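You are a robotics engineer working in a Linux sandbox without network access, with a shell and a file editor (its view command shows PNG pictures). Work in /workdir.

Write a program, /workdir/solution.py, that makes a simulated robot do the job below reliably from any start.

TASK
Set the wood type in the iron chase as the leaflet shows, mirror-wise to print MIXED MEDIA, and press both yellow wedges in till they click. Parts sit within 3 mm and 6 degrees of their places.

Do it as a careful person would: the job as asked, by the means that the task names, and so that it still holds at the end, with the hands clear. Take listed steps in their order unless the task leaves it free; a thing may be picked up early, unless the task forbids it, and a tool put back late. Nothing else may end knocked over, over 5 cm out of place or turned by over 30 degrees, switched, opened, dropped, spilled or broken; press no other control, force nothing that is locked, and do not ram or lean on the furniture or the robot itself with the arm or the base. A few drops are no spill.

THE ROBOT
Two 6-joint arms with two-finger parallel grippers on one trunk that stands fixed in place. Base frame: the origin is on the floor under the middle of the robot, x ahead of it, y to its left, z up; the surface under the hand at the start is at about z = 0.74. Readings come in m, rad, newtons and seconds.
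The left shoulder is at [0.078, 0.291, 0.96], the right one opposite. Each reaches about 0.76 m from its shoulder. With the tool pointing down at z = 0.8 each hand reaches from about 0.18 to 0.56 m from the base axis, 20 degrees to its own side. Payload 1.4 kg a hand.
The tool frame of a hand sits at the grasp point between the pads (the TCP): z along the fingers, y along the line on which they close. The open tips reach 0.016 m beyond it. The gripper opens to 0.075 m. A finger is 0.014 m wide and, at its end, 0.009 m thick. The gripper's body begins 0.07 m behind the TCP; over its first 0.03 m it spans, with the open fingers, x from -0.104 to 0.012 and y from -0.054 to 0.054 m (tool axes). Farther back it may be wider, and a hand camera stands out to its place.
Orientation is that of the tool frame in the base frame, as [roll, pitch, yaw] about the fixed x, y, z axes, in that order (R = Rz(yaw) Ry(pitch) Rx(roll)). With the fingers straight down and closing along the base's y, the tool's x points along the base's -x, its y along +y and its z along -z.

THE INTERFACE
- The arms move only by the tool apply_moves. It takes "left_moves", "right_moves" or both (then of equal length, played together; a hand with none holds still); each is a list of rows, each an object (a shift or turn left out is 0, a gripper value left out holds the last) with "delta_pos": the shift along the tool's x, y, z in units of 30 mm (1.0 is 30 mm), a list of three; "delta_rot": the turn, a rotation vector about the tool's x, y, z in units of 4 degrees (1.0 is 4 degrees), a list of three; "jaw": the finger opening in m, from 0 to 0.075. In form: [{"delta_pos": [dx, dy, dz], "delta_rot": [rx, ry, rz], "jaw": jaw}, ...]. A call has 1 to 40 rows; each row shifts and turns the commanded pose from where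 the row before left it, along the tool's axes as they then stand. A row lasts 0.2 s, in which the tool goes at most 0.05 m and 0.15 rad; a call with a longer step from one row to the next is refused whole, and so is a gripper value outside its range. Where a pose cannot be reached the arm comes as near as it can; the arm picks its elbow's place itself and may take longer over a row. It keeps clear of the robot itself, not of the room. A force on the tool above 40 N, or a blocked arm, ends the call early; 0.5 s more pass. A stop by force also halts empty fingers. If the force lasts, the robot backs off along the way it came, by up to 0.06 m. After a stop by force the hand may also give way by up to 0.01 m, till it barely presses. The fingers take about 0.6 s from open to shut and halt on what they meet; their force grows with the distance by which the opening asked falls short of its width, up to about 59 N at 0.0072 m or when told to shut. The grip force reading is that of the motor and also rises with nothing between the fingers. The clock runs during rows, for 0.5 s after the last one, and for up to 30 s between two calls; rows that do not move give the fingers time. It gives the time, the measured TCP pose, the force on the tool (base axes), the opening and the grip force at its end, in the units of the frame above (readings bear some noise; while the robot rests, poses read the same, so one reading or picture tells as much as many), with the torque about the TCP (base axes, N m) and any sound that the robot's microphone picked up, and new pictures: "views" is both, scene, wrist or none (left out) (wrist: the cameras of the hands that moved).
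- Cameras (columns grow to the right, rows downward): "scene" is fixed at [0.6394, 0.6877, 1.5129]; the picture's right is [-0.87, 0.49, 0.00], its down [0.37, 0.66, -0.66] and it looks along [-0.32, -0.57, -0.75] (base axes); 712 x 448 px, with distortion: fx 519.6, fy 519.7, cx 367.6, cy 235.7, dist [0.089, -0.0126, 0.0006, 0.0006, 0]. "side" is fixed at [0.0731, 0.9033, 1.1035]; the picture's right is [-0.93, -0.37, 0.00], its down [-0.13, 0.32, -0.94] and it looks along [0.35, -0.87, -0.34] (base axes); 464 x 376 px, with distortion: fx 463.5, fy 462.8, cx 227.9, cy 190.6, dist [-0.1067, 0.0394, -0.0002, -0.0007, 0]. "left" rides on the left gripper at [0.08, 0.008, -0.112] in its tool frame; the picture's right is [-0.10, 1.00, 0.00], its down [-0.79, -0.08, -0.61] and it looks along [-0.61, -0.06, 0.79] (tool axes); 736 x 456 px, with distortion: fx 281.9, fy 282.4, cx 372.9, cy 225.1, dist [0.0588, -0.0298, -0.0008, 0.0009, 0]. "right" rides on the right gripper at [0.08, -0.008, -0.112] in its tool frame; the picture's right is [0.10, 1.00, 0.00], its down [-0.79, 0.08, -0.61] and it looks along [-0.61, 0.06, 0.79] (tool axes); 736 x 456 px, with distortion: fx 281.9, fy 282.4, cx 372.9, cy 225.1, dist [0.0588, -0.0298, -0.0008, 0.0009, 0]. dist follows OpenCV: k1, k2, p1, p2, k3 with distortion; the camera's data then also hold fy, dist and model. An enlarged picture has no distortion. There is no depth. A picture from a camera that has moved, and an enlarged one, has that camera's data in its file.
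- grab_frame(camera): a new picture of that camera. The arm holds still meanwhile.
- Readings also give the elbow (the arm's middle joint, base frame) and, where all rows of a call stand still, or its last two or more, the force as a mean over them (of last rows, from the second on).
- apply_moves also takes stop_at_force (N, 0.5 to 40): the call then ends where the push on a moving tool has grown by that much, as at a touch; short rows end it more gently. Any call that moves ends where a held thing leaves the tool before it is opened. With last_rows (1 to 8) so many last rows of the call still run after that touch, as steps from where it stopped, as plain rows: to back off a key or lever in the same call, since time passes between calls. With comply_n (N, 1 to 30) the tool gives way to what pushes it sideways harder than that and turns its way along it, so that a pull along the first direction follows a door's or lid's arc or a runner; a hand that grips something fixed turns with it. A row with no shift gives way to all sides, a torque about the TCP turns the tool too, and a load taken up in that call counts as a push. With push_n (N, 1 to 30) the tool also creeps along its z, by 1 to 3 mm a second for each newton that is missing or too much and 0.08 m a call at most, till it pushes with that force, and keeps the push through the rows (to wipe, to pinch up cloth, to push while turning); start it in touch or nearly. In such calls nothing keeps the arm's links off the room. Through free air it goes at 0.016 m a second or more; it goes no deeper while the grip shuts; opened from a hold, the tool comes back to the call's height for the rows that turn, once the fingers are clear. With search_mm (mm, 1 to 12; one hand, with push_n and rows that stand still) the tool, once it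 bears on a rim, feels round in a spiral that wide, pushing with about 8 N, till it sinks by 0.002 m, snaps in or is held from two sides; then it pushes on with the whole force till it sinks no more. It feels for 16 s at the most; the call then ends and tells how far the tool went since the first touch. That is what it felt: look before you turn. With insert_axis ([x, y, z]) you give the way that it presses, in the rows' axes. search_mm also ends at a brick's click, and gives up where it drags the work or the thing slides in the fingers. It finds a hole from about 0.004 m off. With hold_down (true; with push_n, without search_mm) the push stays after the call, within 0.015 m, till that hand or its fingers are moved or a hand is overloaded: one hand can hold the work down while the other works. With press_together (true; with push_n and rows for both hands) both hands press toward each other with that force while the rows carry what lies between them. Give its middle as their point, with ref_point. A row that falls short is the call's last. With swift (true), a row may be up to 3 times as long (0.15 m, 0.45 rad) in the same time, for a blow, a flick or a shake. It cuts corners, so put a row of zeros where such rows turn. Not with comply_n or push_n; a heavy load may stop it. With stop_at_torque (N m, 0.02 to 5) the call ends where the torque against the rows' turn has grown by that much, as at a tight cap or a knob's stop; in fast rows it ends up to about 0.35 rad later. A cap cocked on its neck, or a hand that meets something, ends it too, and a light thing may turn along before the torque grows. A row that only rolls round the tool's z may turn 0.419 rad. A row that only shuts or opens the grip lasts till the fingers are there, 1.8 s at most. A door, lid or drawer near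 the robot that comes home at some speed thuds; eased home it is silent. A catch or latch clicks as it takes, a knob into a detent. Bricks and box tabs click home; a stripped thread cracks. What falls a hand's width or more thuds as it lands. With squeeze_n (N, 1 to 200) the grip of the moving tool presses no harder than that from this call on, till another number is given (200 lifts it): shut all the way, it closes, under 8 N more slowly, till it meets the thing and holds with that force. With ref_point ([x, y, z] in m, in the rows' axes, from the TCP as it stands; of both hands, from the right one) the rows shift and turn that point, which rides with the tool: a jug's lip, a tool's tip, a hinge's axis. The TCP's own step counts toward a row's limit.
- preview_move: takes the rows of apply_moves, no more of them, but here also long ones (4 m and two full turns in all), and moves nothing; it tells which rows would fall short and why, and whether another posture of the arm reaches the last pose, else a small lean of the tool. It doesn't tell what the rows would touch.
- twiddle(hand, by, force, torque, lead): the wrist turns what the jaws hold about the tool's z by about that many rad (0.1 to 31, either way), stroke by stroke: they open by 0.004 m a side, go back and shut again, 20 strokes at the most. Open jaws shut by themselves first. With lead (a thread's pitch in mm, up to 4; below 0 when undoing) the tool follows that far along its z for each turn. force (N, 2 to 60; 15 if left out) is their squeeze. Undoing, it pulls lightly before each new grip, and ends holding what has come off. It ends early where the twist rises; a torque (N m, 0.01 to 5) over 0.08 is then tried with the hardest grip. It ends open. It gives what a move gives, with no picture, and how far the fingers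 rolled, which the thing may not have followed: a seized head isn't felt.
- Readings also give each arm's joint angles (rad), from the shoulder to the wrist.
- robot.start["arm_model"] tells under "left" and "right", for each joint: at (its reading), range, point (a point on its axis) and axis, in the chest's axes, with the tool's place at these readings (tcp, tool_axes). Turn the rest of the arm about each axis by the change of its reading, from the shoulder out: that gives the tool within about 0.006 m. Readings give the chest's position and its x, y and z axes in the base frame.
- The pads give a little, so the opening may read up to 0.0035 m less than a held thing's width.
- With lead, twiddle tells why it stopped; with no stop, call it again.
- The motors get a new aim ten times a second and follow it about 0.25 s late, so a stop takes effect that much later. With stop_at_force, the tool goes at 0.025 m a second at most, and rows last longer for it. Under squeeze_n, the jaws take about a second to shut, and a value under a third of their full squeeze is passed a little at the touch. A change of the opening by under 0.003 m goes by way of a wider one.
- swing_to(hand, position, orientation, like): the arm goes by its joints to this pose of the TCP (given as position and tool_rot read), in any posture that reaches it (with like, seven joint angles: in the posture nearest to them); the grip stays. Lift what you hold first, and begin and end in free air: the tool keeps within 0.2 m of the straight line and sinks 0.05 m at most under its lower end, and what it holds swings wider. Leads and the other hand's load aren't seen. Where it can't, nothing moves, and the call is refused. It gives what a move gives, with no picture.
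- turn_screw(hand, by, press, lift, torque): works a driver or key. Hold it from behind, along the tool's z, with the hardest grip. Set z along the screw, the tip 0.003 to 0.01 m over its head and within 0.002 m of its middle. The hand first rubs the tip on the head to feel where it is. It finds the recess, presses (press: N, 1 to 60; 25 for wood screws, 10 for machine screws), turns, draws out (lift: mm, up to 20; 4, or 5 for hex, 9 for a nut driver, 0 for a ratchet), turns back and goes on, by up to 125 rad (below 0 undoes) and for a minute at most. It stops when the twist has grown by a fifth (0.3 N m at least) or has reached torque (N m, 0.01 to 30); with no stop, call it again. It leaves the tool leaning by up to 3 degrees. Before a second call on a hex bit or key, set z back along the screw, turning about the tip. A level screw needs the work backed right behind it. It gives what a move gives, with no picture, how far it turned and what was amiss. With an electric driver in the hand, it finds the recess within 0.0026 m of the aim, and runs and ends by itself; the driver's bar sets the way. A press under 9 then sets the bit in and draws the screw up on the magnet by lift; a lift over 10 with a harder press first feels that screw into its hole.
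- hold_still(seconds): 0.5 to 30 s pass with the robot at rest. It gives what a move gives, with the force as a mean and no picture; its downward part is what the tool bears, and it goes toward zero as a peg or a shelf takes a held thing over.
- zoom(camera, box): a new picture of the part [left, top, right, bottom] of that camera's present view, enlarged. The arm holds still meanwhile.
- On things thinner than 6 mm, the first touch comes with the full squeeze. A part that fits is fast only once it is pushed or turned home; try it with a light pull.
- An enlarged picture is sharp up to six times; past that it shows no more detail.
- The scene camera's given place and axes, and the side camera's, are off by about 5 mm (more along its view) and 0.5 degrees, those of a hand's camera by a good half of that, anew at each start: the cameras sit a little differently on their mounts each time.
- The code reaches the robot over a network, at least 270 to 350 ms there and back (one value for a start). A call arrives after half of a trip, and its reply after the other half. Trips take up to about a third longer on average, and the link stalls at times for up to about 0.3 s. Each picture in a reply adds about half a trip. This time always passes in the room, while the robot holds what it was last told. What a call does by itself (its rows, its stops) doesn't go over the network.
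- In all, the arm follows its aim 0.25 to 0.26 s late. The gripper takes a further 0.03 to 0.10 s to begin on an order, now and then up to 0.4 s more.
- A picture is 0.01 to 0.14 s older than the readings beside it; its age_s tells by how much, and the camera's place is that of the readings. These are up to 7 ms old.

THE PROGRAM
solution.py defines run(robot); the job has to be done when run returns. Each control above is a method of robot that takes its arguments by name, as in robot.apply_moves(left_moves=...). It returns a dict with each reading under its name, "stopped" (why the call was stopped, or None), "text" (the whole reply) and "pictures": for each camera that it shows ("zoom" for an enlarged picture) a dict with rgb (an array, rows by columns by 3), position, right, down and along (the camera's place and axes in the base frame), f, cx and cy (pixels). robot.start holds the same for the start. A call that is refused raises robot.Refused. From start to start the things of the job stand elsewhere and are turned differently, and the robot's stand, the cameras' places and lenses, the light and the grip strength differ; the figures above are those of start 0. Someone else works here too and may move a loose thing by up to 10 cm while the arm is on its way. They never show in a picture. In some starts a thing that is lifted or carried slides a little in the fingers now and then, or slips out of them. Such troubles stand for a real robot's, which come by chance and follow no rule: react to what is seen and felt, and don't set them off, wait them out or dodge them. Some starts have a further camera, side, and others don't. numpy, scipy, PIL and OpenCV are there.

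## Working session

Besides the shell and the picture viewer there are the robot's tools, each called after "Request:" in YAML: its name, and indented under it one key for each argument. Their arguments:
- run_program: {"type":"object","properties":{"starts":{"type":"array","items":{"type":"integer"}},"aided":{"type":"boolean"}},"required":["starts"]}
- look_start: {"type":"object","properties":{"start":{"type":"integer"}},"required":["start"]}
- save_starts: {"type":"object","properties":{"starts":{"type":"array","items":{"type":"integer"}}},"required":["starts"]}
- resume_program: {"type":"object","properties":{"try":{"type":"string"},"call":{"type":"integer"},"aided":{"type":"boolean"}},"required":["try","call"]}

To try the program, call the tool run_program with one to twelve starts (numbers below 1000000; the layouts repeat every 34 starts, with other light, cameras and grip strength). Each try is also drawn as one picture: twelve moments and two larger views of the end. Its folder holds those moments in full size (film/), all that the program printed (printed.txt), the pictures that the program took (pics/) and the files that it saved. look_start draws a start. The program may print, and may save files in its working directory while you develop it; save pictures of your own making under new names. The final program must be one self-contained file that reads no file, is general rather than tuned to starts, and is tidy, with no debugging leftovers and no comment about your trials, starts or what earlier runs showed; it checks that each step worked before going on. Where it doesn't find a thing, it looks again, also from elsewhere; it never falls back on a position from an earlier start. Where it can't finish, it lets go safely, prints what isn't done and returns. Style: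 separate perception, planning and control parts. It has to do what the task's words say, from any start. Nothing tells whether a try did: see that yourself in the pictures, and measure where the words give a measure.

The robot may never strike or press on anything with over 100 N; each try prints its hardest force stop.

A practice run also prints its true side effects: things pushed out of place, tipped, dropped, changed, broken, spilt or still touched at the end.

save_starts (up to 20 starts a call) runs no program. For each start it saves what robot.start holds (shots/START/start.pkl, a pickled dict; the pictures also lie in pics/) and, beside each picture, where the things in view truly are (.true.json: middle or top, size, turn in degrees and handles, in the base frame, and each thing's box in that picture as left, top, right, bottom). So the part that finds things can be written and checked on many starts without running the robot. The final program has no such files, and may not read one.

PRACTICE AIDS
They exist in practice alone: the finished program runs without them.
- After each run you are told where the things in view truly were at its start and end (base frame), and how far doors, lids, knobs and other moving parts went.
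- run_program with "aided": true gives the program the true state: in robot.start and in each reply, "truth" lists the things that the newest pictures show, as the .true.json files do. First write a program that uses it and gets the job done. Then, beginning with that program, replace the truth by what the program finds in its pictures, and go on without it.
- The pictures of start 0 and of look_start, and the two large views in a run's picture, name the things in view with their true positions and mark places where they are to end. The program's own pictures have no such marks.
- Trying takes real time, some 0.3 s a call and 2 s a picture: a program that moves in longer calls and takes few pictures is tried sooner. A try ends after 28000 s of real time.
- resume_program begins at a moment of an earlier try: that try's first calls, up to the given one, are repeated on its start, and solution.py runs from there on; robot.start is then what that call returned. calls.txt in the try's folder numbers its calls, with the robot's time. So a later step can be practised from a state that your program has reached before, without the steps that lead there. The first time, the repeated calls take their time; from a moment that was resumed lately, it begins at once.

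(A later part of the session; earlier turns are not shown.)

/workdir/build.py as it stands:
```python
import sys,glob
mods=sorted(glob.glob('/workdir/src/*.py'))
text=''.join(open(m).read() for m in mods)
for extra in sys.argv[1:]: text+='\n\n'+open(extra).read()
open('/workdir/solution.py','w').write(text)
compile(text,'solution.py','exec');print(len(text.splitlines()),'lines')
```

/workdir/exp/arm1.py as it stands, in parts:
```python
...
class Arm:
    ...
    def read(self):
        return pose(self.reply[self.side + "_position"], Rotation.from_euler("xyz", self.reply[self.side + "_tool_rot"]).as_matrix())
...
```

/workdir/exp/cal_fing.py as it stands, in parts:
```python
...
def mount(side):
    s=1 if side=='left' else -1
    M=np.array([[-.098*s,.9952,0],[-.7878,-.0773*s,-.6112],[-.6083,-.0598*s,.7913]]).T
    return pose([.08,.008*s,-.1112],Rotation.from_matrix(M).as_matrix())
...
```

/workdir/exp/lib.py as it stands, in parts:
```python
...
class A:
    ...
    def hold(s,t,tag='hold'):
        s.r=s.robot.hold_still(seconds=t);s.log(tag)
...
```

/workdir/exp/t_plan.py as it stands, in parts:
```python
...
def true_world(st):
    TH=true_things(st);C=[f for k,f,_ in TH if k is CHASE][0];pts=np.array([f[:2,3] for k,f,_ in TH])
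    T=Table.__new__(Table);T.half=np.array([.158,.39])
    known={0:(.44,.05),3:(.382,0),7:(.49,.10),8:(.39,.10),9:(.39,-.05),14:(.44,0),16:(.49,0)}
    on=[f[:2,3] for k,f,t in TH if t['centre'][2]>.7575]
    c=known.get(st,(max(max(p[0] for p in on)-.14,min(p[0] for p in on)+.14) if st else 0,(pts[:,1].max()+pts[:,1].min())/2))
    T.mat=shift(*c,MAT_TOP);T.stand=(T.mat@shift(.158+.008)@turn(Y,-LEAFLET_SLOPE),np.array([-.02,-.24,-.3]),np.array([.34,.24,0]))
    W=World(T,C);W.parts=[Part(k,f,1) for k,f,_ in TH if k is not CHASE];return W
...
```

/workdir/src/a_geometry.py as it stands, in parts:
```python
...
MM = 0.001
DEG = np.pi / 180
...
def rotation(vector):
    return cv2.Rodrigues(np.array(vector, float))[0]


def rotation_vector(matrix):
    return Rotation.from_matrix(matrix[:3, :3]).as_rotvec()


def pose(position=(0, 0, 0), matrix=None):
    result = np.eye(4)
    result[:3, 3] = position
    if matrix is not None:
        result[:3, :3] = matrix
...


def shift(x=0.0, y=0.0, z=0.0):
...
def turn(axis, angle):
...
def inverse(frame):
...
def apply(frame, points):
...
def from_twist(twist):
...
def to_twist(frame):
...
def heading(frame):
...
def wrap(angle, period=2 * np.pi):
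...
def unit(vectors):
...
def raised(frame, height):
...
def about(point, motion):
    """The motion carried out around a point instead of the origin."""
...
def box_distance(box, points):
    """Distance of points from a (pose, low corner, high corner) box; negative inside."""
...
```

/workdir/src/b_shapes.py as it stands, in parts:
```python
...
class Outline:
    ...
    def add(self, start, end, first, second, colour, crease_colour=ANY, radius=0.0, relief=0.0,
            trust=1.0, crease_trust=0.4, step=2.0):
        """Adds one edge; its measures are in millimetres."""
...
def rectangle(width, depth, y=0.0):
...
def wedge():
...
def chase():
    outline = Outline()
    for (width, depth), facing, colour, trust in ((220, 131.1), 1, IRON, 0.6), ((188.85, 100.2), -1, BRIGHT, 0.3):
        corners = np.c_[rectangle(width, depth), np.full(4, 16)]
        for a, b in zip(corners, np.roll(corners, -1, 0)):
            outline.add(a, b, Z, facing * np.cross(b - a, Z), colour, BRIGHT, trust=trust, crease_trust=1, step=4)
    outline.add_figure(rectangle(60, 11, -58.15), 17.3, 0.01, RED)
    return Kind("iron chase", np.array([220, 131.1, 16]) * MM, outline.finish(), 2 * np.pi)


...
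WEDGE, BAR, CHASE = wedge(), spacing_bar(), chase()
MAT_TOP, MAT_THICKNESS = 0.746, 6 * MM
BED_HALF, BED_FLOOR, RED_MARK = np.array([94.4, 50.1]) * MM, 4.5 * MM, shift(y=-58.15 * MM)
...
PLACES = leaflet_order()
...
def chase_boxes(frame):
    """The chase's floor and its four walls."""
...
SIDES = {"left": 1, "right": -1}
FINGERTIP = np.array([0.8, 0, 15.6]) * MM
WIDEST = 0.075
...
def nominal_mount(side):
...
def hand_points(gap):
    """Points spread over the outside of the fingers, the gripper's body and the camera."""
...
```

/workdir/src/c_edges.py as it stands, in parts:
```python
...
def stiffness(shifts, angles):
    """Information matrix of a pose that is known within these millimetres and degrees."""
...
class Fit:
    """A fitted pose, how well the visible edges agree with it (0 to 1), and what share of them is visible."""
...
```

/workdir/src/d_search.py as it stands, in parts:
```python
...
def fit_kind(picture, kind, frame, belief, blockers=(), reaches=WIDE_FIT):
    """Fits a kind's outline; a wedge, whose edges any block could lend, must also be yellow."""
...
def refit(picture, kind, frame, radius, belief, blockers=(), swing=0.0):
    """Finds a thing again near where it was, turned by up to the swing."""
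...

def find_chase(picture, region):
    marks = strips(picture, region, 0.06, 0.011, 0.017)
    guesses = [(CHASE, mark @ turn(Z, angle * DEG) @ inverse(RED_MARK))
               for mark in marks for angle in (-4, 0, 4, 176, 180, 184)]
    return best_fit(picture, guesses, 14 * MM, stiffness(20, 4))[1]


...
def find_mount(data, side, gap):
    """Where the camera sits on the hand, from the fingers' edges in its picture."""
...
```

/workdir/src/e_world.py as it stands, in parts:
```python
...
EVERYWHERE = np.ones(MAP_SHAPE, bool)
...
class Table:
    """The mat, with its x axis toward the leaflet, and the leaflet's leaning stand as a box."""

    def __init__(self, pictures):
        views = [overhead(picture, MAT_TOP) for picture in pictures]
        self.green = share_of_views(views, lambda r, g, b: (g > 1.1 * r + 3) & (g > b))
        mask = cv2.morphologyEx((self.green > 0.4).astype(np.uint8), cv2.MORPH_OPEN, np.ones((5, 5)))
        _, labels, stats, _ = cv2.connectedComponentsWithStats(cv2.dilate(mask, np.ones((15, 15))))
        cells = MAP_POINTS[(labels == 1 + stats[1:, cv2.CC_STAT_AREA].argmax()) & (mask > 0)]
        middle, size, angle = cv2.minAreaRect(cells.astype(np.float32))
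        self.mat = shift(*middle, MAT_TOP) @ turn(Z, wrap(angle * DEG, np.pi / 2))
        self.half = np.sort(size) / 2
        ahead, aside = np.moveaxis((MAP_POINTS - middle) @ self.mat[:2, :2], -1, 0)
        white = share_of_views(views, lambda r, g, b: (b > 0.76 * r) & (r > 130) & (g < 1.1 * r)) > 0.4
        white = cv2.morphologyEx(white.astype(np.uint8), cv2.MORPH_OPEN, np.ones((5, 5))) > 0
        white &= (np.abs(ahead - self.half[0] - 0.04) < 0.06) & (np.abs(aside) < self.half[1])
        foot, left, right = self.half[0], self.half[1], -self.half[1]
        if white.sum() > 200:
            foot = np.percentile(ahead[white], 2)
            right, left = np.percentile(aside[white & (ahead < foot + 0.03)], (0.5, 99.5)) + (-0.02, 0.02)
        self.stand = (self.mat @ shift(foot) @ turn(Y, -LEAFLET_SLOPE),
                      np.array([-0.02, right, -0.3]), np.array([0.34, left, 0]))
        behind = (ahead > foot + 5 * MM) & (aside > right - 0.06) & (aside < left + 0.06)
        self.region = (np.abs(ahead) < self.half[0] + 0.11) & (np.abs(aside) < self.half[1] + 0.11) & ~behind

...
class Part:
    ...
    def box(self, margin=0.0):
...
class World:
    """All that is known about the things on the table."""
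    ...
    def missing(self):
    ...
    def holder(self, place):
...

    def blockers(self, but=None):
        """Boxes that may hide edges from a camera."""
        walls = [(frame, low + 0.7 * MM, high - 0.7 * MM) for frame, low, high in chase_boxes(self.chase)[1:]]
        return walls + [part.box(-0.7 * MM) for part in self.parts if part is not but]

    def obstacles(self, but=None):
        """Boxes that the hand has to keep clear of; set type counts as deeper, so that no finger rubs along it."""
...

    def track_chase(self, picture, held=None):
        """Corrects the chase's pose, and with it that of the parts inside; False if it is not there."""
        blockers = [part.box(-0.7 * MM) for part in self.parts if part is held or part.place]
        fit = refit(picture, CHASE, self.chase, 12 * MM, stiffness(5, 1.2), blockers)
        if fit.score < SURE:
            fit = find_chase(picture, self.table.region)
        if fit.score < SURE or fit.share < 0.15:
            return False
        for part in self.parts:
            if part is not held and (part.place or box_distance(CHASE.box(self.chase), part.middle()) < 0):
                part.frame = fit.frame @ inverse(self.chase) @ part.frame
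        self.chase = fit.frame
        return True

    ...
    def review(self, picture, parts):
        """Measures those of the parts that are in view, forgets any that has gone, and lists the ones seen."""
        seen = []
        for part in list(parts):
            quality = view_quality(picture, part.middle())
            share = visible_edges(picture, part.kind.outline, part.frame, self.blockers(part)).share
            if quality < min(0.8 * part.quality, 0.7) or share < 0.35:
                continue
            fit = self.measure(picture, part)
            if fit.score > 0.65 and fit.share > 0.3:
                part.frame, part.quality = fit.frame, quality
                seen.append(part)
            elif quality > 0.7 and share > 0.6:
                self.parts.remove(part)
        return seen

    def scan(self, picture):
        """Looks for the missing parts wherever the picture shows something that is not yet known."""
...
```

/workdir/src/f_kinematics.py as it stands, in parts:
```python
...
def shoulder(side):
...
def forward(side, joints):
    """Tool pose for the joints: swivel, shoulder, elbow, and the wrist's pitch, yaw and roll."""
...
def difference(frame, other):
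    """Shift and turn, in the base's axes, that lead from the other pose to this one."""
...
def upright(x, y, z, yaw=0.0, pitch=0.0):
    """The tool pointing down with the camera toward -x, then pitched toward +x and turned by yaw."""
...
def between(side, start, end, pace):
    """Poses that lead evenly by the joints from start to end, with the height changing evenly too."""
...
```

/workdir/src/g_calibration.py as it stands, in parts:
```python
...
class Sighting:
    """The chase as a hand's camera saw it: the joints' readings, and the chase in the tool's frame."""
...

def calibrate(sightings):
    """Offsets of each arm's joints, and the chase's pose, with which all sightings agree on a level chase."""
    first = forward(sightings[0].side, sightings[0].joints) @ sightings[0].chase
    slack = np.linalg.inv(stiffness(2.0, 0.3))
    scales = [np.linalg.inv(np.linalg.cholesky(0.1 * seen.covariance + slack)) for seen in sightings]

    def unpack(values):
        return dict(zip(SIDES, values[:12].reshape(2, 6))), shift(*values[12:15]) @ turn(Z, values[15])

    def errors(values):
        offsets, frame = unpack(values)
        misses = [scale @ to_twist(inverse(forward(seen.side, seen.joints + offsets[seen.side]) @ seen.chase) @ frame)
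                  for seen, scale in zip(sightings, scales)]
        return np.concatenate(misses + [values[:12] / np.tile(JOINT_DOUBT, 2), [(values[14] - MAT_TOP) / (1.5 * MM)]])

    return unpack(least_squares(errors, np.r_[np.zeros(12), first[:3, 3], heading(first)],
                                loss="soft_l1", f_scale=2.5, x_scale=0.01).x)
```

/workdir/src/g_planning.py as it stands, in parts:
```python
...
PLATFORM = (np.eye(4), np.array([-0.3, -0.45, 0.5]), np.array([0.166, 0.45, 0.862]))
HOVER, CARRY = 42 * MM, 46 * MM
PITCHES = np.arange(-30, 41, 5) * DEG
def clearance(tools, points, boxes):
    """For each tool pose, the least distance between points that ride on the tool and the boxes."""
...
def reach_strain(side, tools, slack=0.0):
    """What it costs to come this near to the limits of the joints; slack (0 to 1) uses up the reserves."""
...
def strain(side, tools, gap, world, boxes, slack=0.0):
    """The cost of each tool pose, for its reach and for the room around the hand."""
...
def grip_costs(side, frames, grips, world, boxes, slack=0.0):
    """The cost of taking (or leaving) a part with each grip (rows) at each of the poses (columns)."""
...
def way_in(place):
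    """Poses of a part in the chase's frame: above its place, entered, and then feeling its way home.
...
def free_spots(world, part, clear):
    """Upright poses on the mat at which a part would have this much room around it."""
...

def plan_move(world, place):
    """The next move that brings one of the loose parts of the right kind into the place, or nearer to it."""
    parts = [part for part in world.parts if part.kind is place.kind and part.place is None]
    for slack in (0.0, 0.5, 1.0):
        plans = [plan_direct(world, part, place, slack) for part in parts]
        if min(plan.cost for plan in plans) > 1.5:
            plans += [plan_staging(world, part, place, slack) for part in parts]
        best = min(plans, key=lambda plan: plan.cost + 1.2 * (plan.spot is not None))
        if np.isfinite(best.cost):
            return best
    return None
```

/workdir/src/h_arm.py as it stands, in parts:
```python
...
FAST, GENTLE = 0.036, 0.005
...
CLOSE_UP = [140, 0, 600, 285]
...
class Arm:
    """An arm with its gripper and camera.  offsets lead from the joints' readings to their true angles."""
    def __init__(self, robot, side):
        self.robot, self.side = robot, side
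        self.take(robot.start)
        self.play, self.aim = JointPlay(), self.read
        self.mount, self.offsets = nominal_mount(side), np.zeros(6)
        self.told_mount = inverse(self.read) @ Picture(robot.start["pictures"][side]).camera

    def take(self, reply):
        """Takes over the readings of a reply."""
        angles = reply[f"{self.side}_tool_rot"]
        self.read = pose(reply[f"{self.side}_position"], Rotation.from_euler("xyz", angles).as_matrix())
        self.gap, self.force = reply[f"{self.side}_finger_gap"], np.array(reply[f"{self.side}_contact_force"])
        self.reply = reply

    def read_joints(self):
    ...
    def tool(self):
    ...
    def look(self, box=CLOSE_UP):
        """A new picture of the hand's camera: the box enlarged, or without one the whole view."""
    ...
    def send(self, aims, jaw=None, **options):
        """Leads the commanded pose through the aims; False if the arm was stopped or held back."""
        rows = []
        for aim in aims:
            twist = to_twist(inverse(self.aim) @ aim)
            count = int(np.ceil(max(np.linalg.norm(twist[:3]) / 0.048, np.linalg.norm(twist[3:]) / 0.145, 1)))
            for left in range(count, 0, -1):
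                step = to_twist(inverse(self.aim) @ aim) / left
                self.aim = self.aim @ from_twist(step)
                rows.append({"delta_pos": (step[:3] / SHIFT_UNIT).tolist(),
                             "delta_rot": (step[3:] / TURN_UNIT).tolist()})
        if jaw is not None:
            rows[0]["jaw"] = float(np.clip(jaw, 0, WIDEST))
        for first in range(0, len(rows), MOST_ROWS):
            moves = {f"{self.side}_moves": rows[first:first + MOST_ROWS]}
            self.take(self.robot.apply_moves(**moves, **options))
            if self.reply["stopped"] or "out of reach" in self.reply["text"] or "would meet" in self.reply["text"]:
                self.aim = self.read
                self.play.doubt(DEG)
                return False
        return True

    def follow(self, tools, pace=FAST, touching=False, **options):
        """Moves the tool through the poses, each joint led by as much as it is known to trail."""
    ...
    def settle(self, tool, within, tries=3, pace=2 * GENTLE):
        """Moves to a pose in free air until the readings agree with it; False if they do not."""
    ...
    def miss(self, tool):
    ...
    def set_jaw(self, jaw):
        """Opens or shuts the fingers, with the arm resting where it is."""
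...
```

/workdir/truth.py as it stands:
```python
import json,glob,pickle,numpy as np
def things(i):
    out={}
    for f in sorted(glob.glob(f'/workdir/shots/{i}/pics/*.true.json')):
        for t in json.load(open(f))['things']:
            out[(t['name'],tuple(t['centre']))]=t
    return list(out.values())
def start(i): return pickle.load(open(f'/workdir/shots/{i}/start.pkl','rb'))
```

View /workdir/pics/a.png

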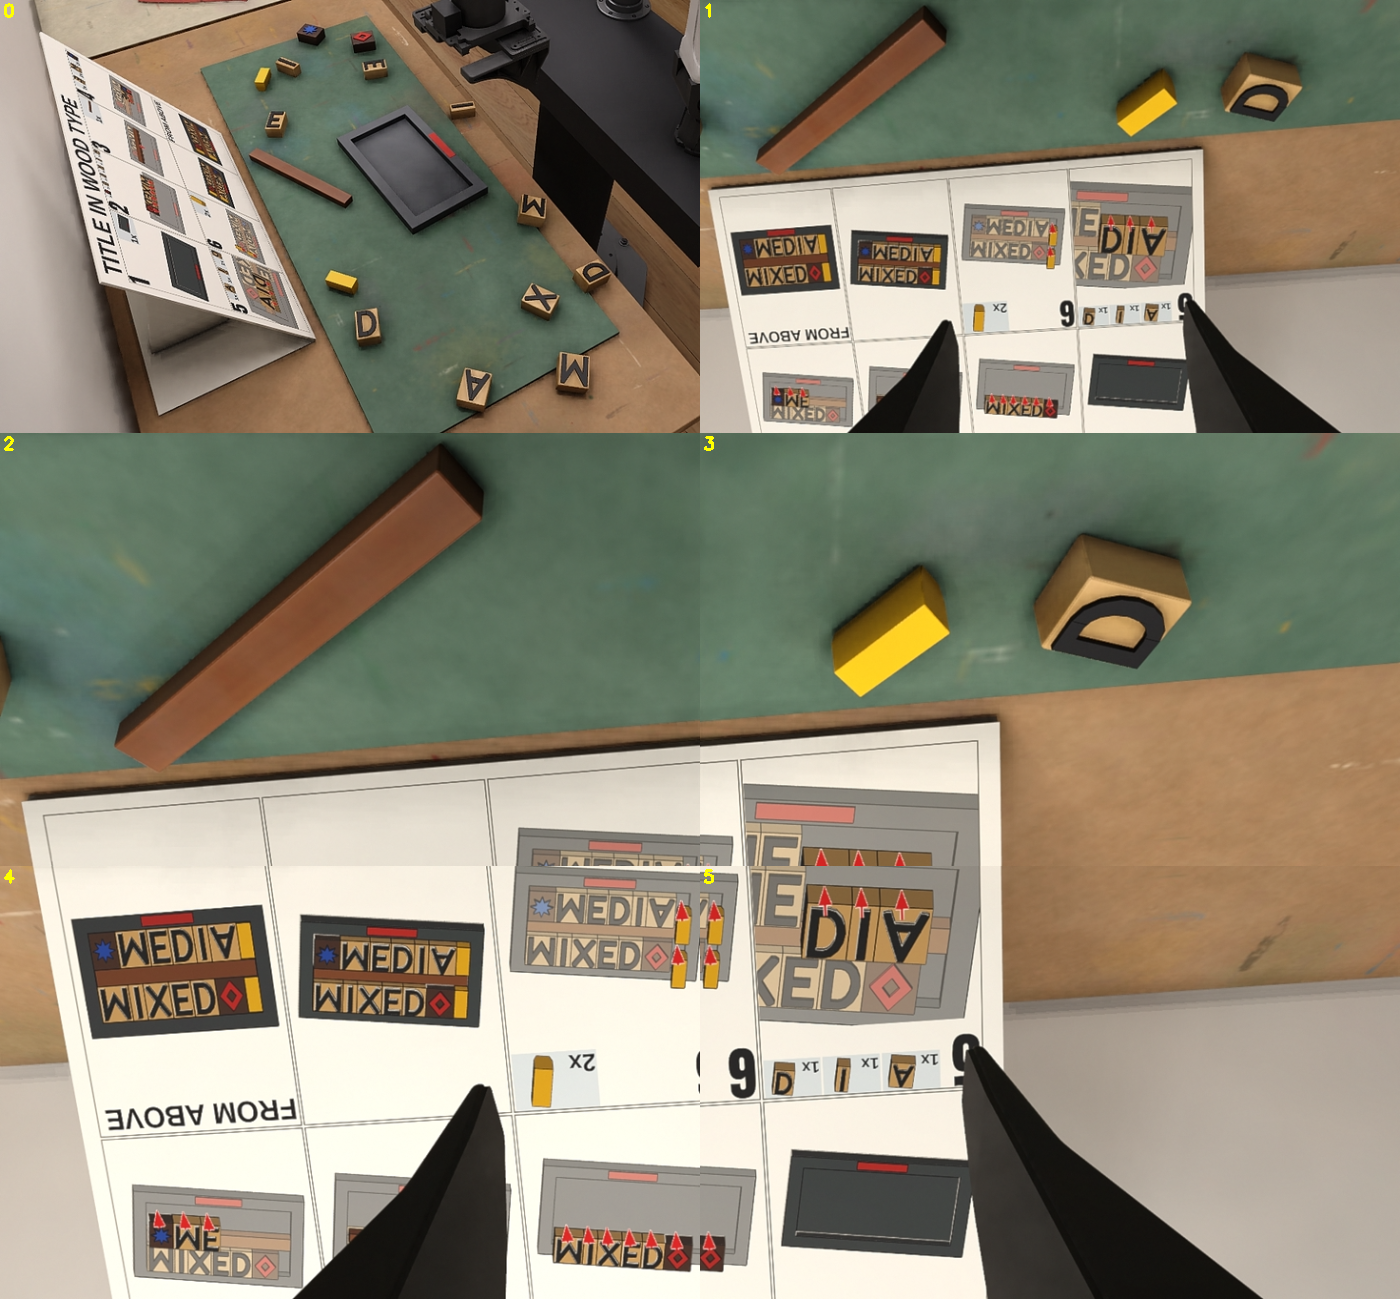

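```bash
cd /workdir; cat >> src/g_planning.py <<'E'


def nearest_spot(world, part, side, grip):
    """A free spot near a part in the hand at which the arm can leave it, or None."""
    spots = free_spots(world, part, 12 * MM)
    costs = (grip_costs(side, spots, [grip], world, world.obstacles(part), 1.0)[0]
             + 5 * np.linalg.norm(spots[:, :2, 3] - part.frame[:2, 3], axis=1))
    return spots[costs.argmin()] if np.isfinite(costs).any() else None


def easiest(options, cost_of):
    """The side and the number of the option that costs least, or None if none is possible."""
    costs = np.array([cost_of(side) for side in SIDES])
    side, number = np.unravel_index(costs.argmin(), (2, len(options)))
    return (list(SIDES)[side], options[number]) if np.isfinite(costs.min()) else None


def plan_poke(world, points, boxes):
    """An arm, and its tool's pose over the origin, with which the shut fingertips reach points of the chase."""
    ways = list(itertools.product(np.arange(4) * np.pi / 2, PITCHES))
    options = np.array([upright(0, 0, 0, yaw, pitch) @ pose(-FINGERTIP) for yaw, pitch in ways])
    tools = [world.chase @ pose(point) @ options for point in points]
    drawback = np.array([(pitch / (25 * DEG)) ** 2 for _, pitch in ways])
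    return easiest(options, lambda side: drawback + reach_strain(side, raised(tools[0], HOVER), 0.5)
                   + sum(strain(side, tool, 0, world, boxes, 0.5) for tool in tools))


def viewpoint(world, point, yaw):
    """An arm and a tool pose for a good look at a point of the table, if possible from this direction."""
    ways = np.array(list(itertools.product(np.arange(-60, 61, 20) * DEG, np.arange(0, 31, 10) * DEG, (0.017, 0.06))))
    options = np.array([upright(*point, MAT_TOP, way, pitch) @ shift(back, 0, -0.135) for way, pitch, back in ways])
    drawback = np.abs(ways - (yaw, 0, 0)) @ (1, 1.5, 8)
    return easiest(options, lambda side: drawback + strain(side, options, WIDEST, world, [], -1.0)
                   - SIDES[side] * point[1])


def lookouts(table, first):
    """Points from whose views the whole table is seen, starting at the first one and going on to the nearest."""
    left = [apply(table.mat, (x, y, 0))[:2] for x in (-0.1, 0.09) for y in (-0.4, -0.2, 0, 0.2, 0.4)]
    points = [np.array(first)]
    while left:
        points.append(left.pop(int(np.argmin([np.linalg.norm(point - points[-1]) for point in left]))))
    return points


def drawn_back(side, tool, back, height):
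    return pose(unit(np.r_[shoulder(side)[:2] - tool[:2, 3], 0]) * back + Z * height) @ tool


def route(side, start, end, points, world, boxes):
    """Poses that lead to the end so that the points, which ride on the tool, keep clear of everything."""
    def cost(way):
        tools = np.array([tool for a, b in zip([start] + way, way) for tool in between(side, a, b, 0.02)])
        lowest = (tools[:, 2, :3] @ points.T).min(1) + tools[:, 2, 3] - MAT_TOP
        room = np.array([clearance(tools, points, [world.table.stand]) / (30 * MM), (lowest - 20 * MM) / (18 * MM),
                         clearance(tools, points, [PLATFORM]) / (15 * MM), clearance(tools, points, boxes) / (14 * MM)])
        return (np.maximum(1 - room, 0) ** 4).sum() * 20 + 0.1 * len(tools)

    ways = [[end]]
    for back, height in ((0, 0.03), (0.04, 0.02), (0.08, 0.05), (0, 0.08), (0.15, 0.1)):
        vias = np.array([drawn_back(side, tool, back, height) for tool in (start, end)])
        vias = list(vias[np.isfinite(reach_strain(side, vias, 1.0))])
        ways += [[via, end] for via in vias] + [vias + [end]]
    return min(ways, key=cost)
E
cat > src/i_job.py <<'E'


# ======================================================================================
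# Control: the job
# ======================================================================================

SURVEY = ((0.27, 0.40, 0.99, 5), (0.30, 0.10, 0.98, -10), (0.36, 0.22, 0.95, -25), (0.30, 0.0, 0.95, -30))
TILES, WIDE_VIEW = ([20, 0, 400, 236], [336, 0, 716, 236]), [70, 0, 666, 369]
SQUEEZE, LET_GO = 9 * MM, 14 * MM


class Setback(Exception):
    """A step has gone wrong in a way that a new look and a new plan may mend."""


class Stuck(Exception):
    """The job cannot be carried on."""


def survey_pose(side, number):
    x, y, z, yaw = SURVEY[number]
    return upright(x, SIDES[side] * y, z, SIDES[side] * yaw * DEG)


def view_for(kind):
    return WIDE_VIEW if kind is BAR else CLOSE_UP


@dataclass
class Load:
    """A part in a hand: the width that the fingers hold, and its pose in the tool's frame."""
    arm: Arm
    part: Part
    width: float
    hold: np.ndarray

    def tool_for(self, frame):
        return frame @ inverse(self.hold)


class Typesetter:
    def __init__(self, robot):
        self.arms = {side: Arm(robot, side) for side in SIDES}
        self.world, self.load, self.clicked = None, None, set()
        self.last_seen = np.array([0.4, 0.0])

    # ---- getting about ----

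    def use(self, side):
        """The arm of this side, once the other one is out of its way."""
        for arm in self.arms.values():
            if arm.side != side:
                self.park(arm)
        return self.arms[side]

    def park(self, arm):
        if arm.miss(survey_pose(arm.side, 0)) > 0.04:
            self.travel(arm, survey_pose(arm.side, 0))

    def travel(self, arm, tool, jaw=None):
        points, carried = hand_points(max(arm.gap, jaw or 0)), self.load.part if self.load else None
        if carried:
            corners = np.array(list(itertools.product((-0.5, 0, 0.5), (-0.5, 0.5), (0, 1)))) * carried.kind.size
            points = np.vstack([points, apply(self.load.hold, corners)])
        for _ in range(3):
            arm.follow(route(arm.side, arm.tool(), tool, points, self.world, self.world.obstacles(carried)), jaw=jaw)
            self.feel_load()
            if arm.miss(tool) < 15 * MM:
                return
        raise Setback("the arm does not get where it should")

    def rise(self, arm, height=HOVER):
        arm.follow([raised(arm.tool(), height)], 3 * GENTLE, touching=True)

    # ---- looking ----

    def survey(self):
        """Calibrates both arms on the chase, and takes stock of the table."""
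        shots, sightings = [], []
        for arm in self.arms.values():
            arm.follow([survey_pose(arm.side, 0)])
        for side, arm in self.arms.items():
            for number in range(len(SURVEY)):
                if number < 2 or sum(seen.side == side for seen in sightings) < 1 + (number == 2):
                    arm.follow([survey_pose(side, number)])
                    pictures = [arm.look(box) for box in (None, *TILES)]
                    shots.append((arm, arm.read_joints(), pictures))
                    fit = find_chase(pictures[0], EVERYWHERE)
                    if fit.score > 0.8 and fit.share > 0.5:
                        sightings.append(Sighting(side, arm.read_joints(), inverse(arm.tool()) @ fit.frame,
                                                  fit.covariance))
            arm.follow([survey_pose(side, 0)])
        if not sightings:
            raise Stuck("the chase is nowhere to be seen")
        offsets, frame = calibrate(sightings)
        for arm, joints, pictures in shots:
            arm.offsets = offsets[arm.side]
            for picture in pictures:
                picture.camera = forward(arm.side, joints + arm.offsets) @ arm.mount
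        self.world = World(Table([pictures[0] for _, _, pictures in shots]), frame)
        for _, _, (_, *tiles) in shots:
            for picture in tiles:
                self.world.scan(picture)

    def look_at(self, point, yaw=0.0, box=CLOSE_UP):
        """A picture of the table around the point, or None if no arm can take one."""
        found = viewpoint(self.world, point, yaw)
        if found:
            arm = self.use(found[0])
            self.travel(arm, found[1], WIDEST)
            return arm.look(box)

    def search(self, yaw=0.0):
        """Looks over the table until no part is missing."""
        for point in lookouts(self.world.table, self.last_seen):
            picture = self.world.missing() and self.look_at(point, yaw)
            if picture:
                self.world.review(picture, self.world.loose())
                self.world.scan(picture)

    def find_chase_again(self, arm, picture):
        if not self.world.track_chase(picture, self.load.part if self.load else None):
            raise Setback("the chase is not where it was")

    def confirm(self, arm, part):
        """Measures a part and its neighbours from close by, before the fingers go down on it."""
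        picture, expected = arm.look(view_for(part.kind)), part.frame
        self.last_seen = part.middle()[:2]
        if box_distance(CHASE.box(self.world.chase), part.middle()) < 0.03:
            self.world.track_chase(picture)
        if not self.world.review(picture, [part]):
            self.world.forget(part)
            self.world.scan(picture)
            raise Setback(f"the {part.kind.name} is not where it was")
        change = to_twist(inverse(expected) @ part.frame)
        return max(np.linalg.norm(change[:3]), 0.06 * np.linalg.norm(change[3:]))

    # ---- holding ----

    def feel_load(self):
        """Notices by the fingers' opening when the part in the hand has been lost."""
        load = self.load
        if load and load.arm.gap < load.width - 5.5 * MM:
            self.last_seen, self.load = load.arm.tool()[:2, 3], None
            self.world.forget(load.part)
            raise Setback(f"the {load.part.kind.name} has slipped from the fingers")

    def see_load(self):
        """Measures how the part sits in the fingers, and gives the picture."""
        load = self.load
        picture = load.arm.look(view_for(load.part.kind))
        fit = fit_held(picture, load.part.kind, load.arm.tool(), load.hold)
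        if fit.score > 0.55:
            load.hold = inverse(load.arm.tool()) @ fit.frame
        load.part.frame = load.arm.tool() @ load.hold
        return picture

    def take(self, plan):
        arm, part, grip = self.use(plan.side), plan.part, plan.grip
        self.travel(arm, raised(part.frame @ grip.tool, HOVER), grip.opening)
        if self.confirm(arm, part) > 12 * MM:
            raise Setback(f"the {part.kind.name} lies otherwise than thought")
        arm.settle(raised(part.frame @ grip.tool, 16 * MM), 4 * MM)
        if self.confirm(arm, part) > 8 * MM:
            self.rise(arm, HOVER - 16 * MM)
            raise Setback(f"the {part.kind.name} lies otherwise than thought")
        arm.settle(part.frame @ grip.tool, 2 * MM, pace=GENTLE)
        gap = arm.set_jaw(grip.width - SQUEEZE) if arm.miss(part.frame @ grip.tool) < 4.5 * MM else arm.gap
        if abs(gap - grip.width + 1.5 * MM) > 3 * MM:
            arm.set_jaw(grip.opening)
            self.rise(arm)
            raise Setback(f"the fingers have missed the {part.kind.name}")
        self.load = Load(arm, part, grip.width, squared_up(inverse(arm.tool()) @ part.frame, inverse(grip.tool), part.kind))
        self.rise(arm, CARRY)
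        self.feel_load()
        self.see_load()

    def let_go(self):
        load = self.load
        load.part.frame, load.part.quality, self.load = load.arm.tool() @ load.hold, 0.0, None
        self.last_seen = load.part.middle()[:2]
        load.arm.set_jaw(load.width + LET_GO)
        self.rise(load.arm)

    def put_down(self, spot):
        load = self.load
        self.travel(load.arm, raised(load.tool_for(spot), CARRY))
        self.see_load()
        load.arm.follow([raised(load.tool_for(spot), 12 * MM)], 2 * GENTLE)
        load.arm.follow([raised(load.tool_for(spot), -5 * MM)], GENTLE, touching=True)
        self.feel_load()
        self.let_go()
        self.confirm(load.arm, load.part)

    def line_up(self, frame):
        """Brings the part in the hand to a pose in the chase's frame, by sight."""
        load, world = self.load, self.world
        for _ in range(4):
            aim = load.tool_for(world.chase @ frame)
            self.find_chase_again(load.arm, self.see_load())
            change = difference(load.tool_for(world.chase @ frame), aim)
            if np.linalg.norm(change[:3]) > 25 * MM:
                self.travel(load.arm, raised(load.tool_for(world.chase @ frame), 12 * MM))
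                continue
            seen_from = load.arm.miss(load.tool_for(world.chase @ frame))
            if seen_from > 2 * MM:
                load.arm.settle(load.tool_for(world.chase @ frame), 2 * MM)
            self.feel_load()
            if seen_from < 20 * MM and load.arm.miss(load.tool_for(world.chase @ frame)) < 3.5 * MM:
                return
        raise Setback(f"the {load.part.kind.name} cannot be lined up with its place")

    def set_in(self, place, flip):
        load, world = self.load, self.world
        above, *inside = [frame @ flip for frame in way_in(place)]
        self.travel(load.arm, raised(load.tool_for(world.chase @ above), 12 * MM))
        for _ in range(3):
            self.line_up(above)
            load.arm.follow([load.tool_for(world.chase @ frame) for frame in inside], GENTLE, touching=True)
            self.feel_load()
            world.track_chase(self.see_load(), load.part)
            if world.height_of(load.part) < 7 * MM:
                break
            load.arm.follow([load.tool_for(world.chase @ above)], 2 * GENTLE, touching=True)
        else:
            raise Setback(f"the {load.part.kind.name} does not go in")
        self.let_go()
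        load.part.place = place
        self.inspect(load.arm, [load.part])

    def inspect(self, arm, parts):
        """Checks that the parts sit in their places; any that does not is counted as loose again."""
        picture = arm.look(view_for(parts[0].kind))
        self.find_chase_again(arm, picture)
        self.world.review(picture, parts)
        for part in parts:
            if part not in self.world.parts or not self.world.is_seated(part):
                part.place = None
                raise Setback(f"the {part.kind.name} does not sit right")

    # ---- pushing ----

    def poise(self, points, boxes):
        """Brings shut fingertips over the first of some points of the chase; gives the arm and a tool pose for each."""
        found = plan_poke(self.world, points, boxes)
        if not found:
            raise Stuck("no hand reaches into the chase")
        arm, way = self.use(found[0]), found[1]
        over = shift(*points[0][:2], 40 * MM) @ way
        self.travel(arm, raised(self.world.chase @ over, 20 * MM), 0.0)
        for _ in range(2):
            self.find_chase_again(arm, arm.look(WIDE_VIEW))
            arm.settle(self.world.chase @ over, 2 * MM)
        return arm, [self.world.chase @ pose(point) @ way for point in points]

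    def push_bar(self, bar):
        """Pushes the bar up against the far row."""
        for _ in range(3):
            lying = inverse(self.world.chase) @ bar.frame
            if min(apply(lying, [(-0.09, 0, 0), (0.09, 0, 0)])[:, 1]) > bar.place.frame[1, 3] - 1.5 * MM:
                return
            start = (lying[1, 3] - BAR.size[1] / 2 - BED_HALF[1]) / 2
            points = [np.array([0, y, BED_FLOOR + 5 * MM]) for y in (start, bar.place.frame[1, 3] - 17 * MM)]
            arm, (down, near) = self.poise(points, self.world.obstacles(bar))
            forward_by = pose(self.world.chase[:3, 1] * 14 * MM)
            arm.follow([down, forward_by @ near], GENTLE, touching=True)
            arm.follow([down, raised(down, 0.055)], 2 * GENTLE, touching=True, jaw=0.0)
            arm.set_jaw(WIDEST)
            bar.frame = self.world.chase @ bar.place.frame
            self.inspect(arm, [bar])
        raise Setback("the bar does not close up to the far row")

    def press(self, wedge):
        """Presses a wedge down until it clicks."""
        top = apply(inverse(self.world.chase) @ wedge.frame, WEDGE.size * Z)
        arm, (touch,) = self.poise([top], chase_boxes(self.world.chase))
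        arm.follow([raised(touch, -3 * MM)], GENTLE, touching=True)
        for depth in (10, 20, 30, 45, 60, 80):
            arm.follow([raised(touch, -depth * MM)], 2 * GENTLE, touching=True)
            if "click" in arm.reply["text"]:
                self.clicked.add(wedge.place)
                break
        arm.follow([raised(touch, HOVER)], 3 * GENTLE, touching=True)
        arm.set_jaw(WIDEST)
        self.inspect(arm, [wedge])

    # ---- the whole job ----

    def advance(self, place):
        """One move toward filling a place."""
        if self.world.missing():
            self.search()
        if not any(part.kind is place.kind for part in self.world.loose()):
            raise Stuck(f"no {place.kind.name} is to be seen")
        plan = plan_move(self.world, place)
        if plan is None:
            raise Stuck(f"the {place.kind.name} is out of reach")
        self.take(plan)
        try:
            if plan.spot is None:
                self.set_in(place, plan.flip)
            else:
                self.put_down(plan.spot)
        finally:
            if self.load:
                self.put_down(nearest_spot(self.world, plan.part, plan.side, plan.grip))

    def work(self):
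        self.survey()
        for place in PLACES:
            for _ in range(6):
                try:
                    if not self.world.holder(place):
                        self.advance(place)
                    part = self.world.holder(place)
                    if part:
                        if place.kind is BAR:
                            self.push_bar(part)
                        if place.kind is WEDGE:
                            self.press(part)
                        break
                except Setback as setback:
                    print(f"Setback: {setback}.")
            else:
                raise Stuck(f"the {place.kind.name} cannot be set")


def run(robot):
    typesetter = Typesetter(robot)
    try:
        typesetter.work()
    except Stuck as reason:
        print(f"Not done: {reason}.")
    for arm in typesetter.arms.values():
        typesetter.park(arm)
E
python3 - <<'E'
import re
p='/workdir/src/d_search.py';s=open(p).read()
s=s.replace('''def find_chase(picture, region):''','''def squared_up(hold, square, kind):
    """A part's pose in the tool's frame once the pads have centred it and turned it square to them."""
    middle = kind.size * (0, 0, 0.5)
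    roll = rotation_vector(hold[:3, :3] @ square[:3, :3].T)[1]
    return pose(apply(hold, middle) * (1, 0, 1), rotation(Y * roll) @ square[:3, :3]) @ pose(-middle)


def fit_held(picture, kind, tool, hold):
    """Fits a part between the pads, where it can only have slid along them or rolled between them."""
    across = np.abs(hold[1, :3]) > 0.7
    belief = stiffness(np.where(across, 1, 4), np.where(across, 1.5 if kind is BAR else 5, 1.5))
    best = fit_kind(picture, kind, tool @ hold, belief)
    for roll, drop in itertools.product((0, -8, 8, -20, 20), (0, 5)):
        if best.score < 0.75:
            start = tool @ about(FINGERTIP - 4 * MM * Z, turn(Y, roll * DEG)) @ shift(z=drop * MM) @ hold
            best = max(best, refit(picture, kind, start, 6 * MM, belief), key=lambda fit: fit.score)
    return best


def find_chase(picture, region):''')
open(p,'w').write(s)
p='/workdir/src/e_world.py';s=open(p).read()
s=s.replace('''    def blockers(self, but=None):''','''    def loose(self):
        return [part for part in self.parts if part.place is None]

    def forget(self, part):
        self.parts = [other for other in self.parts if other is not part]

    def height_of(self, part):
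        """How far the highest corner of a part's underside is above the chase's floor."""
        corners = np.c_[rectangle(*part.kind.size[:2]), np.zeros(4)]
        return apply(inverse(self.chase) @ part.frame, corners)[:, 2].max() - BED_FLOOR

    def is_seated(self, part):
        """Whether a part stands on the chase's floor, so near its place that its neighbours will push it home."""
        off = inverse(self.chase @ part.place.frame) @ part.frame
        sideways = 30 * MM if part.kind is BAR else 6 * MM
        return (self.height_of(part) < 6 * MM and abs(off[0, 3]) < 5 * MM and abs(off[1, 3]) < sideways
                and abs(wrap(heading(off), part.kind.period)) < 9 * DEG)

    def blockers(self, but=None):''')
s=s.replace("self.parts.remove(part)","self.forget(part)")
open(p,'w').write(s)
p='/workdir/src/h_arm.py';s=open(p).read()
s=s.replace('''        self.mount, self.offsets = nominal_mount(side), np.zeros(6)
''','''        mount = find_mount(robot.start["pictures"][side], side, self.gap)
        self.mount, self.offsets = mount.frame if mount.score > 0.6 else nominal_mount(side), np.zeros(6)
''')
open(p,'w').write(s)
E
cat > exp/dev.py <<'E'
# ---- development logging (not part of the final program) ----
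import pickle, time, traceback, functools
np.set_printoptions(precision=1, suppress=True, linewidth=200)
_U = np.r_[[1e3] * 3, [1 / DEG] * 3]
_S = dict(t=0, call=0, truth=[], depth=0, ts=None, shots=[])
_F = open('log.txt', 'w')
def log(*a):
    print('%6.1f #%-3d' % (_S['t'], _S['call']) + '  ' * _S['depth'], *a, file=_F, flush=True)
def _fmt(f): 
    return '(%.1f %.1f %.1f | %.1f %.1f y%.1f)' % (*f[:3, 3] * 1e3, np.arcsin(f[2, 1]) / DEG, -np.arcsin(f[2, 0]) / DEG, heading(f) / DEG)
def _true_in_chase(kind, est):
    T = _S['truth']; C = [t for t in T if t['name'] == 'iron chase'] or _S.get('lastC')
    if not C: return ''
    _S['lastC'] = C
    Cf = shift(*C[0]['centre']) @ turn(Z, C[0]['yaw'] * DEG) @ shift(z=-.008); best = None
    for t in T:
        if kind.name.lower() in t['name']:
            h = kind.size[2] + (.002 if 'block' in t['name'] else 0)
            f = inverse(Cf) @ shift(*t['centre']) @ turn(Z, t['yaw'] * DEG) @ shift(z=-h / 2)
            d = np.linalg.norm(f[:3, 3] - est[:3, 3])
            if best is None or d < best[0]: best = (d, f, t)
    return '' if best is None else 'TRUE(%.1f %.1f %.1f | tilt %d y%.0f)' % (*best[1][:3, 3] * 1e3, best[2]['tilt'], heading(best[1]) / DEG)
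def _part(part):
    w = _S['ts'].world; e = inverse(w.chase) @ part.frame
    return part.kind.name + ' inchase' + _fmt(e) + ' ' + _true_in_chase(part.kind, e)
class _Robot:
    def __init__(s, r): s.r = r; s.start = r.start; s.Refused = r.Refused; _S['truth'] = r.start.get('truth', [])
    def __getattr__(s, n):
        def f(**k):
            r = getattr(s.r, n)(**k); _S['call'] += 1; _S['t'] = r.get('time_s', _S['t'])
            if r.get('truth') and r.get('pictures'):
                T = r['truth']; _S['truth'] = T['things'] if isinstance(T, dict) else T
            if n == 'apply_moves':
                side = 'left' if 'left_moves' in k else 'right'
                extra = [l for l in r['text'].splitlines() if not l.startswith(('time_s', 'left_', 'right_', 'chest', 'truth'))]
                log('. move', side[0], len(k[side + '_moves']), 'gap %.1f' % (r[side + '_finger_gap'] * 1e3), 'F', r[side + '_contact_force'], r['stopped'] or '', ' / '.join(extra)[:260])
            return r
        return f
def _wrap(cls, name, before=None, after=None):
    orig = getattr(cls, name) if cls else globals()[name]
    @functools.wraps(orig)
    def f(*a, **k):
        if before: log(name, before(*a, **k)); _S['depth'] += 1
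        try: r = orig(*a, **k)
        except (Setback, Stuck) as e:
            if not hasattr(e, 'logged'): log('!!', type(e).__name__, e); e.logged = 1
            raise
        finally:
            if before: _S['depth'] -= 1
        if after:
            t = after(r, *a, **k)
            if t: log(name, '->', t)
        return r
    setattr(cls, name, f) if cls else globals().__setitem__(name, f)
def _gd(p):
    if p is None: return 'None'
    g = p.grip; x = g.tool[:3, 0]
    return '%s %s cost %.1f pitch %+d tool(x%s y%s) open %.0f %s %s' % (p.part.kind.name, p.side, p.cost, round(np.degrees(-np.arcsin(x[2]))), g.tool[:3, 0], g.tool[:3, 1], g.opening * 1e3, _fmt(p.part.frame), 'DIRECT' if p.spot is None else 'to ' + _fmt(p.spot))
def _shot(r, arm, *a, **k):
    w = _S['ts'].world
    _S['shots'].append(dict(call=_S['call'], side=arm.side, tool=arm.tool(), camera=r.camera.copy(), gap=arm.gap, truth=_S['truth'], chase=w and w.chase.copy(),
        parts=w and [(p.kind.name, p.frame.copy(), p.quality, p.place and PLACES.index(p.place)) for p in w.parts]))
    pickle.dump(dict(shots=_S['shots'], table=w and {k: v for k, v in w.table.__dict__.items() if k != 'green'}), open('shots.pkl', 'wb'))
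_wrap(None, 'plan_move', after=lambda r, *a: _gd(r))
_wrap(None, 'fit_held', after=lambda r, pic, kind, tool, hold: 'score %.2f share %.2f change %s' % (r.score, r.share, to_twist(inverse(hold) @ inverse(tool) @ r.frame) * _U))
_wrap(None, 'calibrate', after=lambda r, s: '%d sightings %s %s %s' % (len(s), r[0]['left'] / DEG, r[0]['right'] / DEG, _fmt(r[1])))
_wrap(None, 'route', after=lambda r, *a: 'vias %d' % (len(r) - 1) if len(r) > 1 else '')
_wrap(Arm, 'look', after=_shot)
_wrap(Arm, 'settle', after=lambda r, arm, tool, *a, **k: '%s %s' % (r, difference(arm.tool(), tool) * _U))
_wrap(World, 'measure', after=lambda r, w, pic, part: '%s score %.2f share %.2f change %s' % (part.kind.name, r.score, r.share, to_twist(inverse(part.frame) @ r.frame) * _U))
_wrap(World, 'admit', after=lambda r, w, pic, kind, fit: '%s score %.2f share %.2f %s %s' % (kind and kind.name, fit.score, fit.share, _fmt(fit.frame), 'ADDED' if w.parts and w.parts[-1].frame is fit.frame else ''))
_o_tc = World.track_chase
def _tc(w, pic, held=None):
    c = w.chase; r = _o_tc(w, pic, held); log('track_chase', r, to_twist(inverse(c) @ w.chase) * _U, _part(held) if held else ''); return r
World.track_chase = _tc
for _n in ('survey', 'search', 'push_bar', 'let_go', 'put_down', 'line_up', 'press', 'poise'): _wrap(Typesetter, _n, before=lambda *a, **k: '')
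_wrap(Typesetter, 'look_at', before=lambda s, p, *a: p * 1e3)
_wrap(Typesetter, 'take', before=lambda s, p: p.part.kind.name)
_wrap(Typesetter, 'advance', before=lambda s, p: '==== %d %s cpu %.0f' % (PLACES.index(p), p.kind.name, time.process_time()))
_wrap(Typesetter, 'set_in', before=lambda s, p, f: _fmt(p.frame))
_wrap(World, 'is_seated', after=lambda r, w, part: '%s h %.1f %s place %s' % (r, w.height_of(part) * 1e3, _part(part), part.place.frame[:2, 3] * 1e3))
_o_init = Typesetter.__init__
def _init(s, robot): _S['ts'] = s; _o_init(s, robot)
Typesetter.__init__ = _init
_o_run = run
def run(robot):
    try: _o_run(_Robot(robot))
    except Exception:
        log(traceback.format_exc()); print('CRASH', traceback.format_exc()[-300:])
    log('END cpu %.0f' % time.process_time())
E
python3 build.py exp/dev.py; cat runs/011_start0/calls.txt | head -8; python3 -c "
import truth;s=truth.start(0);print(s.keys());print(s['text'][:1500])"
```

```text
1834 lines
1 2.5 s apply_moves
2 5.6 s apply_moves
3 6.9 s apply_moves
4 7.3 s grab_frame
5 8.0 s zoom
6 8.6 s zoom
7 11.7 s apply_moves
8 12.1 s grab_frame
dict_keys(['stopped', 'text', 'time_s', 'left_position', 'left_tool_rot', 'left_contact_force', 'left_torque', 'left_finger_gap', 'left_gripper_force', 'left_joint angles', 'left_elbow', 'right_position', 'right_tool_rot', 'right_contact_force', 'right_torque', 'right_finger_gap', 'right_gripper_force', 'right_joint angles', 'right_elbow', 'chest position', 'chest axes', 'pictures', 'arm_model'])
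time_s: 0.0
left_position: [0.288, 0.1726, 1.0051]
left_tool_rot: [3.138, 0.011, 3.14]
left_contact_force: [0.2, 0.1, 0.2]
left_torque: [-0.05, 0.01, 0.0]
left_finger_gap: 0.0751
left_gripper_force: 0.0
left_joint angles: [0.442, 0.103, 0.0, 1.616, 1.414, 1.578, 0.44]
left_elbow: [0.1015, 0.2793, 1.2231]
right_position: [0.2647, -0.0693, 0.9956]
right_tool_rot: [-3.138, 0.007, -3.137]
right_contact_force: [0.5, -0.2, -0.1]
right_torque: [-0.02, -0.02, 0.01]
right_finger_gap: 0.0748
right_gripper_force: 0.0
right_joint angles: [0.752, 0.258, 0.0, 1.47, 1.412, 1.578, 0.747]
right_elbow: [0.1232, -0.2402, 1.2156]
chest position: [0.0002, -0.0002, 0.96]
chest axes: [[1.0, 0.0, 0.0], [0.0, 1.0, 0.0], [0.0, 0.0, 1.0]]
```

```bash
cd /workdir; cat > exp/dry.py <<'E'
# dry run of the control flow: ideal kinematics, perception stubbed by the believed state
exec(open('/workdir/exp/t_plan.py').read().split("if __name__")[0])
class Dry:
    Refused=RuntimeError
    def __init__(s,st):
        s.start=start(st);s.state=dict(s.start);s.rows=0;s.calls=0;s.pics=0
        s.T={d:pose(s.start[d+'_position'],Rotation.from_euler('xyz',s.start[d+'_tool_rot']).as_matrix()) for d in SIDES}
    def apply_moves(s,**k):
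        s.calls+=1;s.state['text']='click'
        for d in SIDES:
            for r in k.get(d+'_moves',[]):
                s.rows+=1;s.T[d]=s.T[d]@from_twist(np.r_[np.array(r['delta_pos'])*.03,np.array(r['delta_rot'])*4*DEG])
                if 'jaw' in r:
                    j=r['jaw'];s.state[d+'_finger_gap']=j+.008 if 0<j<s.state[d+'_finger_gap'] and len(k[d+'_moves'])==3 else j
            s.state[d+'_position']=s.T[d][:3,3];s.state[d+'_tool_rot']=Rotation.from_matrix(s.T[d][:3,:3]).as_euler('xyz')
        return dict(s.state)
def _look(a,box=None): a.robot.pics+=1;return 1
Arm.look=_look
World.review=lambda w,p,parts:list(parts);World.scan=lambda w,p:None;World.track_chase=lambda w,p,h=None:True
World.is_seated=lambda w,p:True
def fit_held(p,k,tool,hold): return Fit(tool@hold,1,1)
for st in map(int,sys.argv[1:]):
    R=Dry(st);t=time.time()
    def sv(s):
        s.world=true_world(st)
        for a in s.arms.values(): a.follow([survey_pose(a.side,0)])
        for p in lookouts(s.world.table,s.last_seen):
            if s.look_at(p) is None: print('no view',p*1e3)
    Typesetter.survey=sv;run(R);print(st,'rows',R.rows,'calls',R.calls,'pics',R.pics,'cpu %.0f'%(time.time()-t))
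E
export OMP_NUM_THREADS=1 OPENBLAS_NUM_THREADS=1; python3 exp/dry.py 0 7 2>&1 | tail -20
```

```text
0 rows 1666 calls 214 pics 115 cpu 27
Setback: the letter M does not go in.
Setback: the letter M does not go in.
Setback: the red diamond does not go in.
7 rows 1939 calls 284 pics 158 cpu 36
```

Request:
run_program:
  starts: [0]
  aided: true

```text
start 0: the program ran to its end; ended at 769 s after 378 calls; force stops 0; side effects: none; picture: runs/012_start0/film.png
truly, at the start (base frame, m): iron chase middle [0.386, 0.06, 0.754], turned -84.0 degrees; letter m block middle [0.368, 0.458, 0.755], turned -37.0 degrees; letter i block middle [0.256, -0.009, 0.752], turned 72.0 degrees; letter x block middle [0.349, 0.359, 0.758], turned -149.0 degrees; letter e block middle [0.34, -0.17, 0.758], turned -106.0 degrees; letter d block middle [0.267, 0.359, 0.755], turned 93.0 degrees; red diamond block middle [0.326, -0.253, 0.758], turned 75.0 degrees; blue star block middle [0.4, -0.32, 0.758], turned 39.0 degrees; letter m block middle [0.276, 0.228, 0.757], turned -39.0 degrees; letter e block middle [0.533, -0.123, 0.758], turned -31.0 degrees; letter d block middle [0.554, 0.283, 0.758], turned -19.0 degrees; letter i block middle [0.468, -0.251, 0.758], turned -148.0 degrees; letter a block middle [0.48, 0.419, 0.758], turned -44.0 degrees; spacing bar middle [0.54, -0.001, 0.752], turned -61.0 degrees; yellow wedge middle [0.557, 0.207, 0.756], turned 40.0 degrees; yellow wedge middle [0.516, -0.241, 0.756], turned 146.0 degrees
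truly, at the end (base frame, m): iron chase middle [0.386, 0.06, 0.754], turned -84.0 degrees; letter m block middle [0.424, -0.012, 0.763], turned -84.0 degrees; letter i block middle [0.421, 0.014, 0.763], turned 96.0 degrees; letter x block middle [0.419, 0.037, 0.763], turned 96.0 degrees; letter e block middle [0.416, 0.065, 0.763], turned -84.0 degrees; letter d block middle [0.267, 0.359, 0.755], turned 92.0 degrees; red diamond block middle [0.409, 0.128, 0.763], turned 96.0 degrees; blue star block middle [0.365, -0.016, 0.763], turned 97.0 degrees; letter m block middle [0.361, 0.019, 0.763], turned -84.0 degrees; letter e block middle [0.353, -0.091, 0.758], turned 120.0 degrees; letter d block middle [0.413, 0.091, 0.763], turned -84.0 degrees; letter i block middle [0.468, -0.251, 0.758], turned -148.0 degrees; letter a block middle [0.48, 0.419, 0.758], turned -44.0 degrees; spacing bar middle [0.387, 0.059, 0.757], turned -84.0 degrees; yellow wedge middle [0.557, 0.207, 0.756], turned 40.0 degrees; yellow wedge middle [0.516, -0.241, 0.756], turned 146.0 degrees
Setback: the letter X does not sit right.
Setback: the blue star does not go in.
Setback: the chase is not where it was.
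Setback: the chase is not where it was.
Setback: the chase is not where it was.
Setback: the chase is not where it was.
Setback: the chase is not where it was.
Setback: the chase is not where it was.
Not done: the letter E cannot be set.
```

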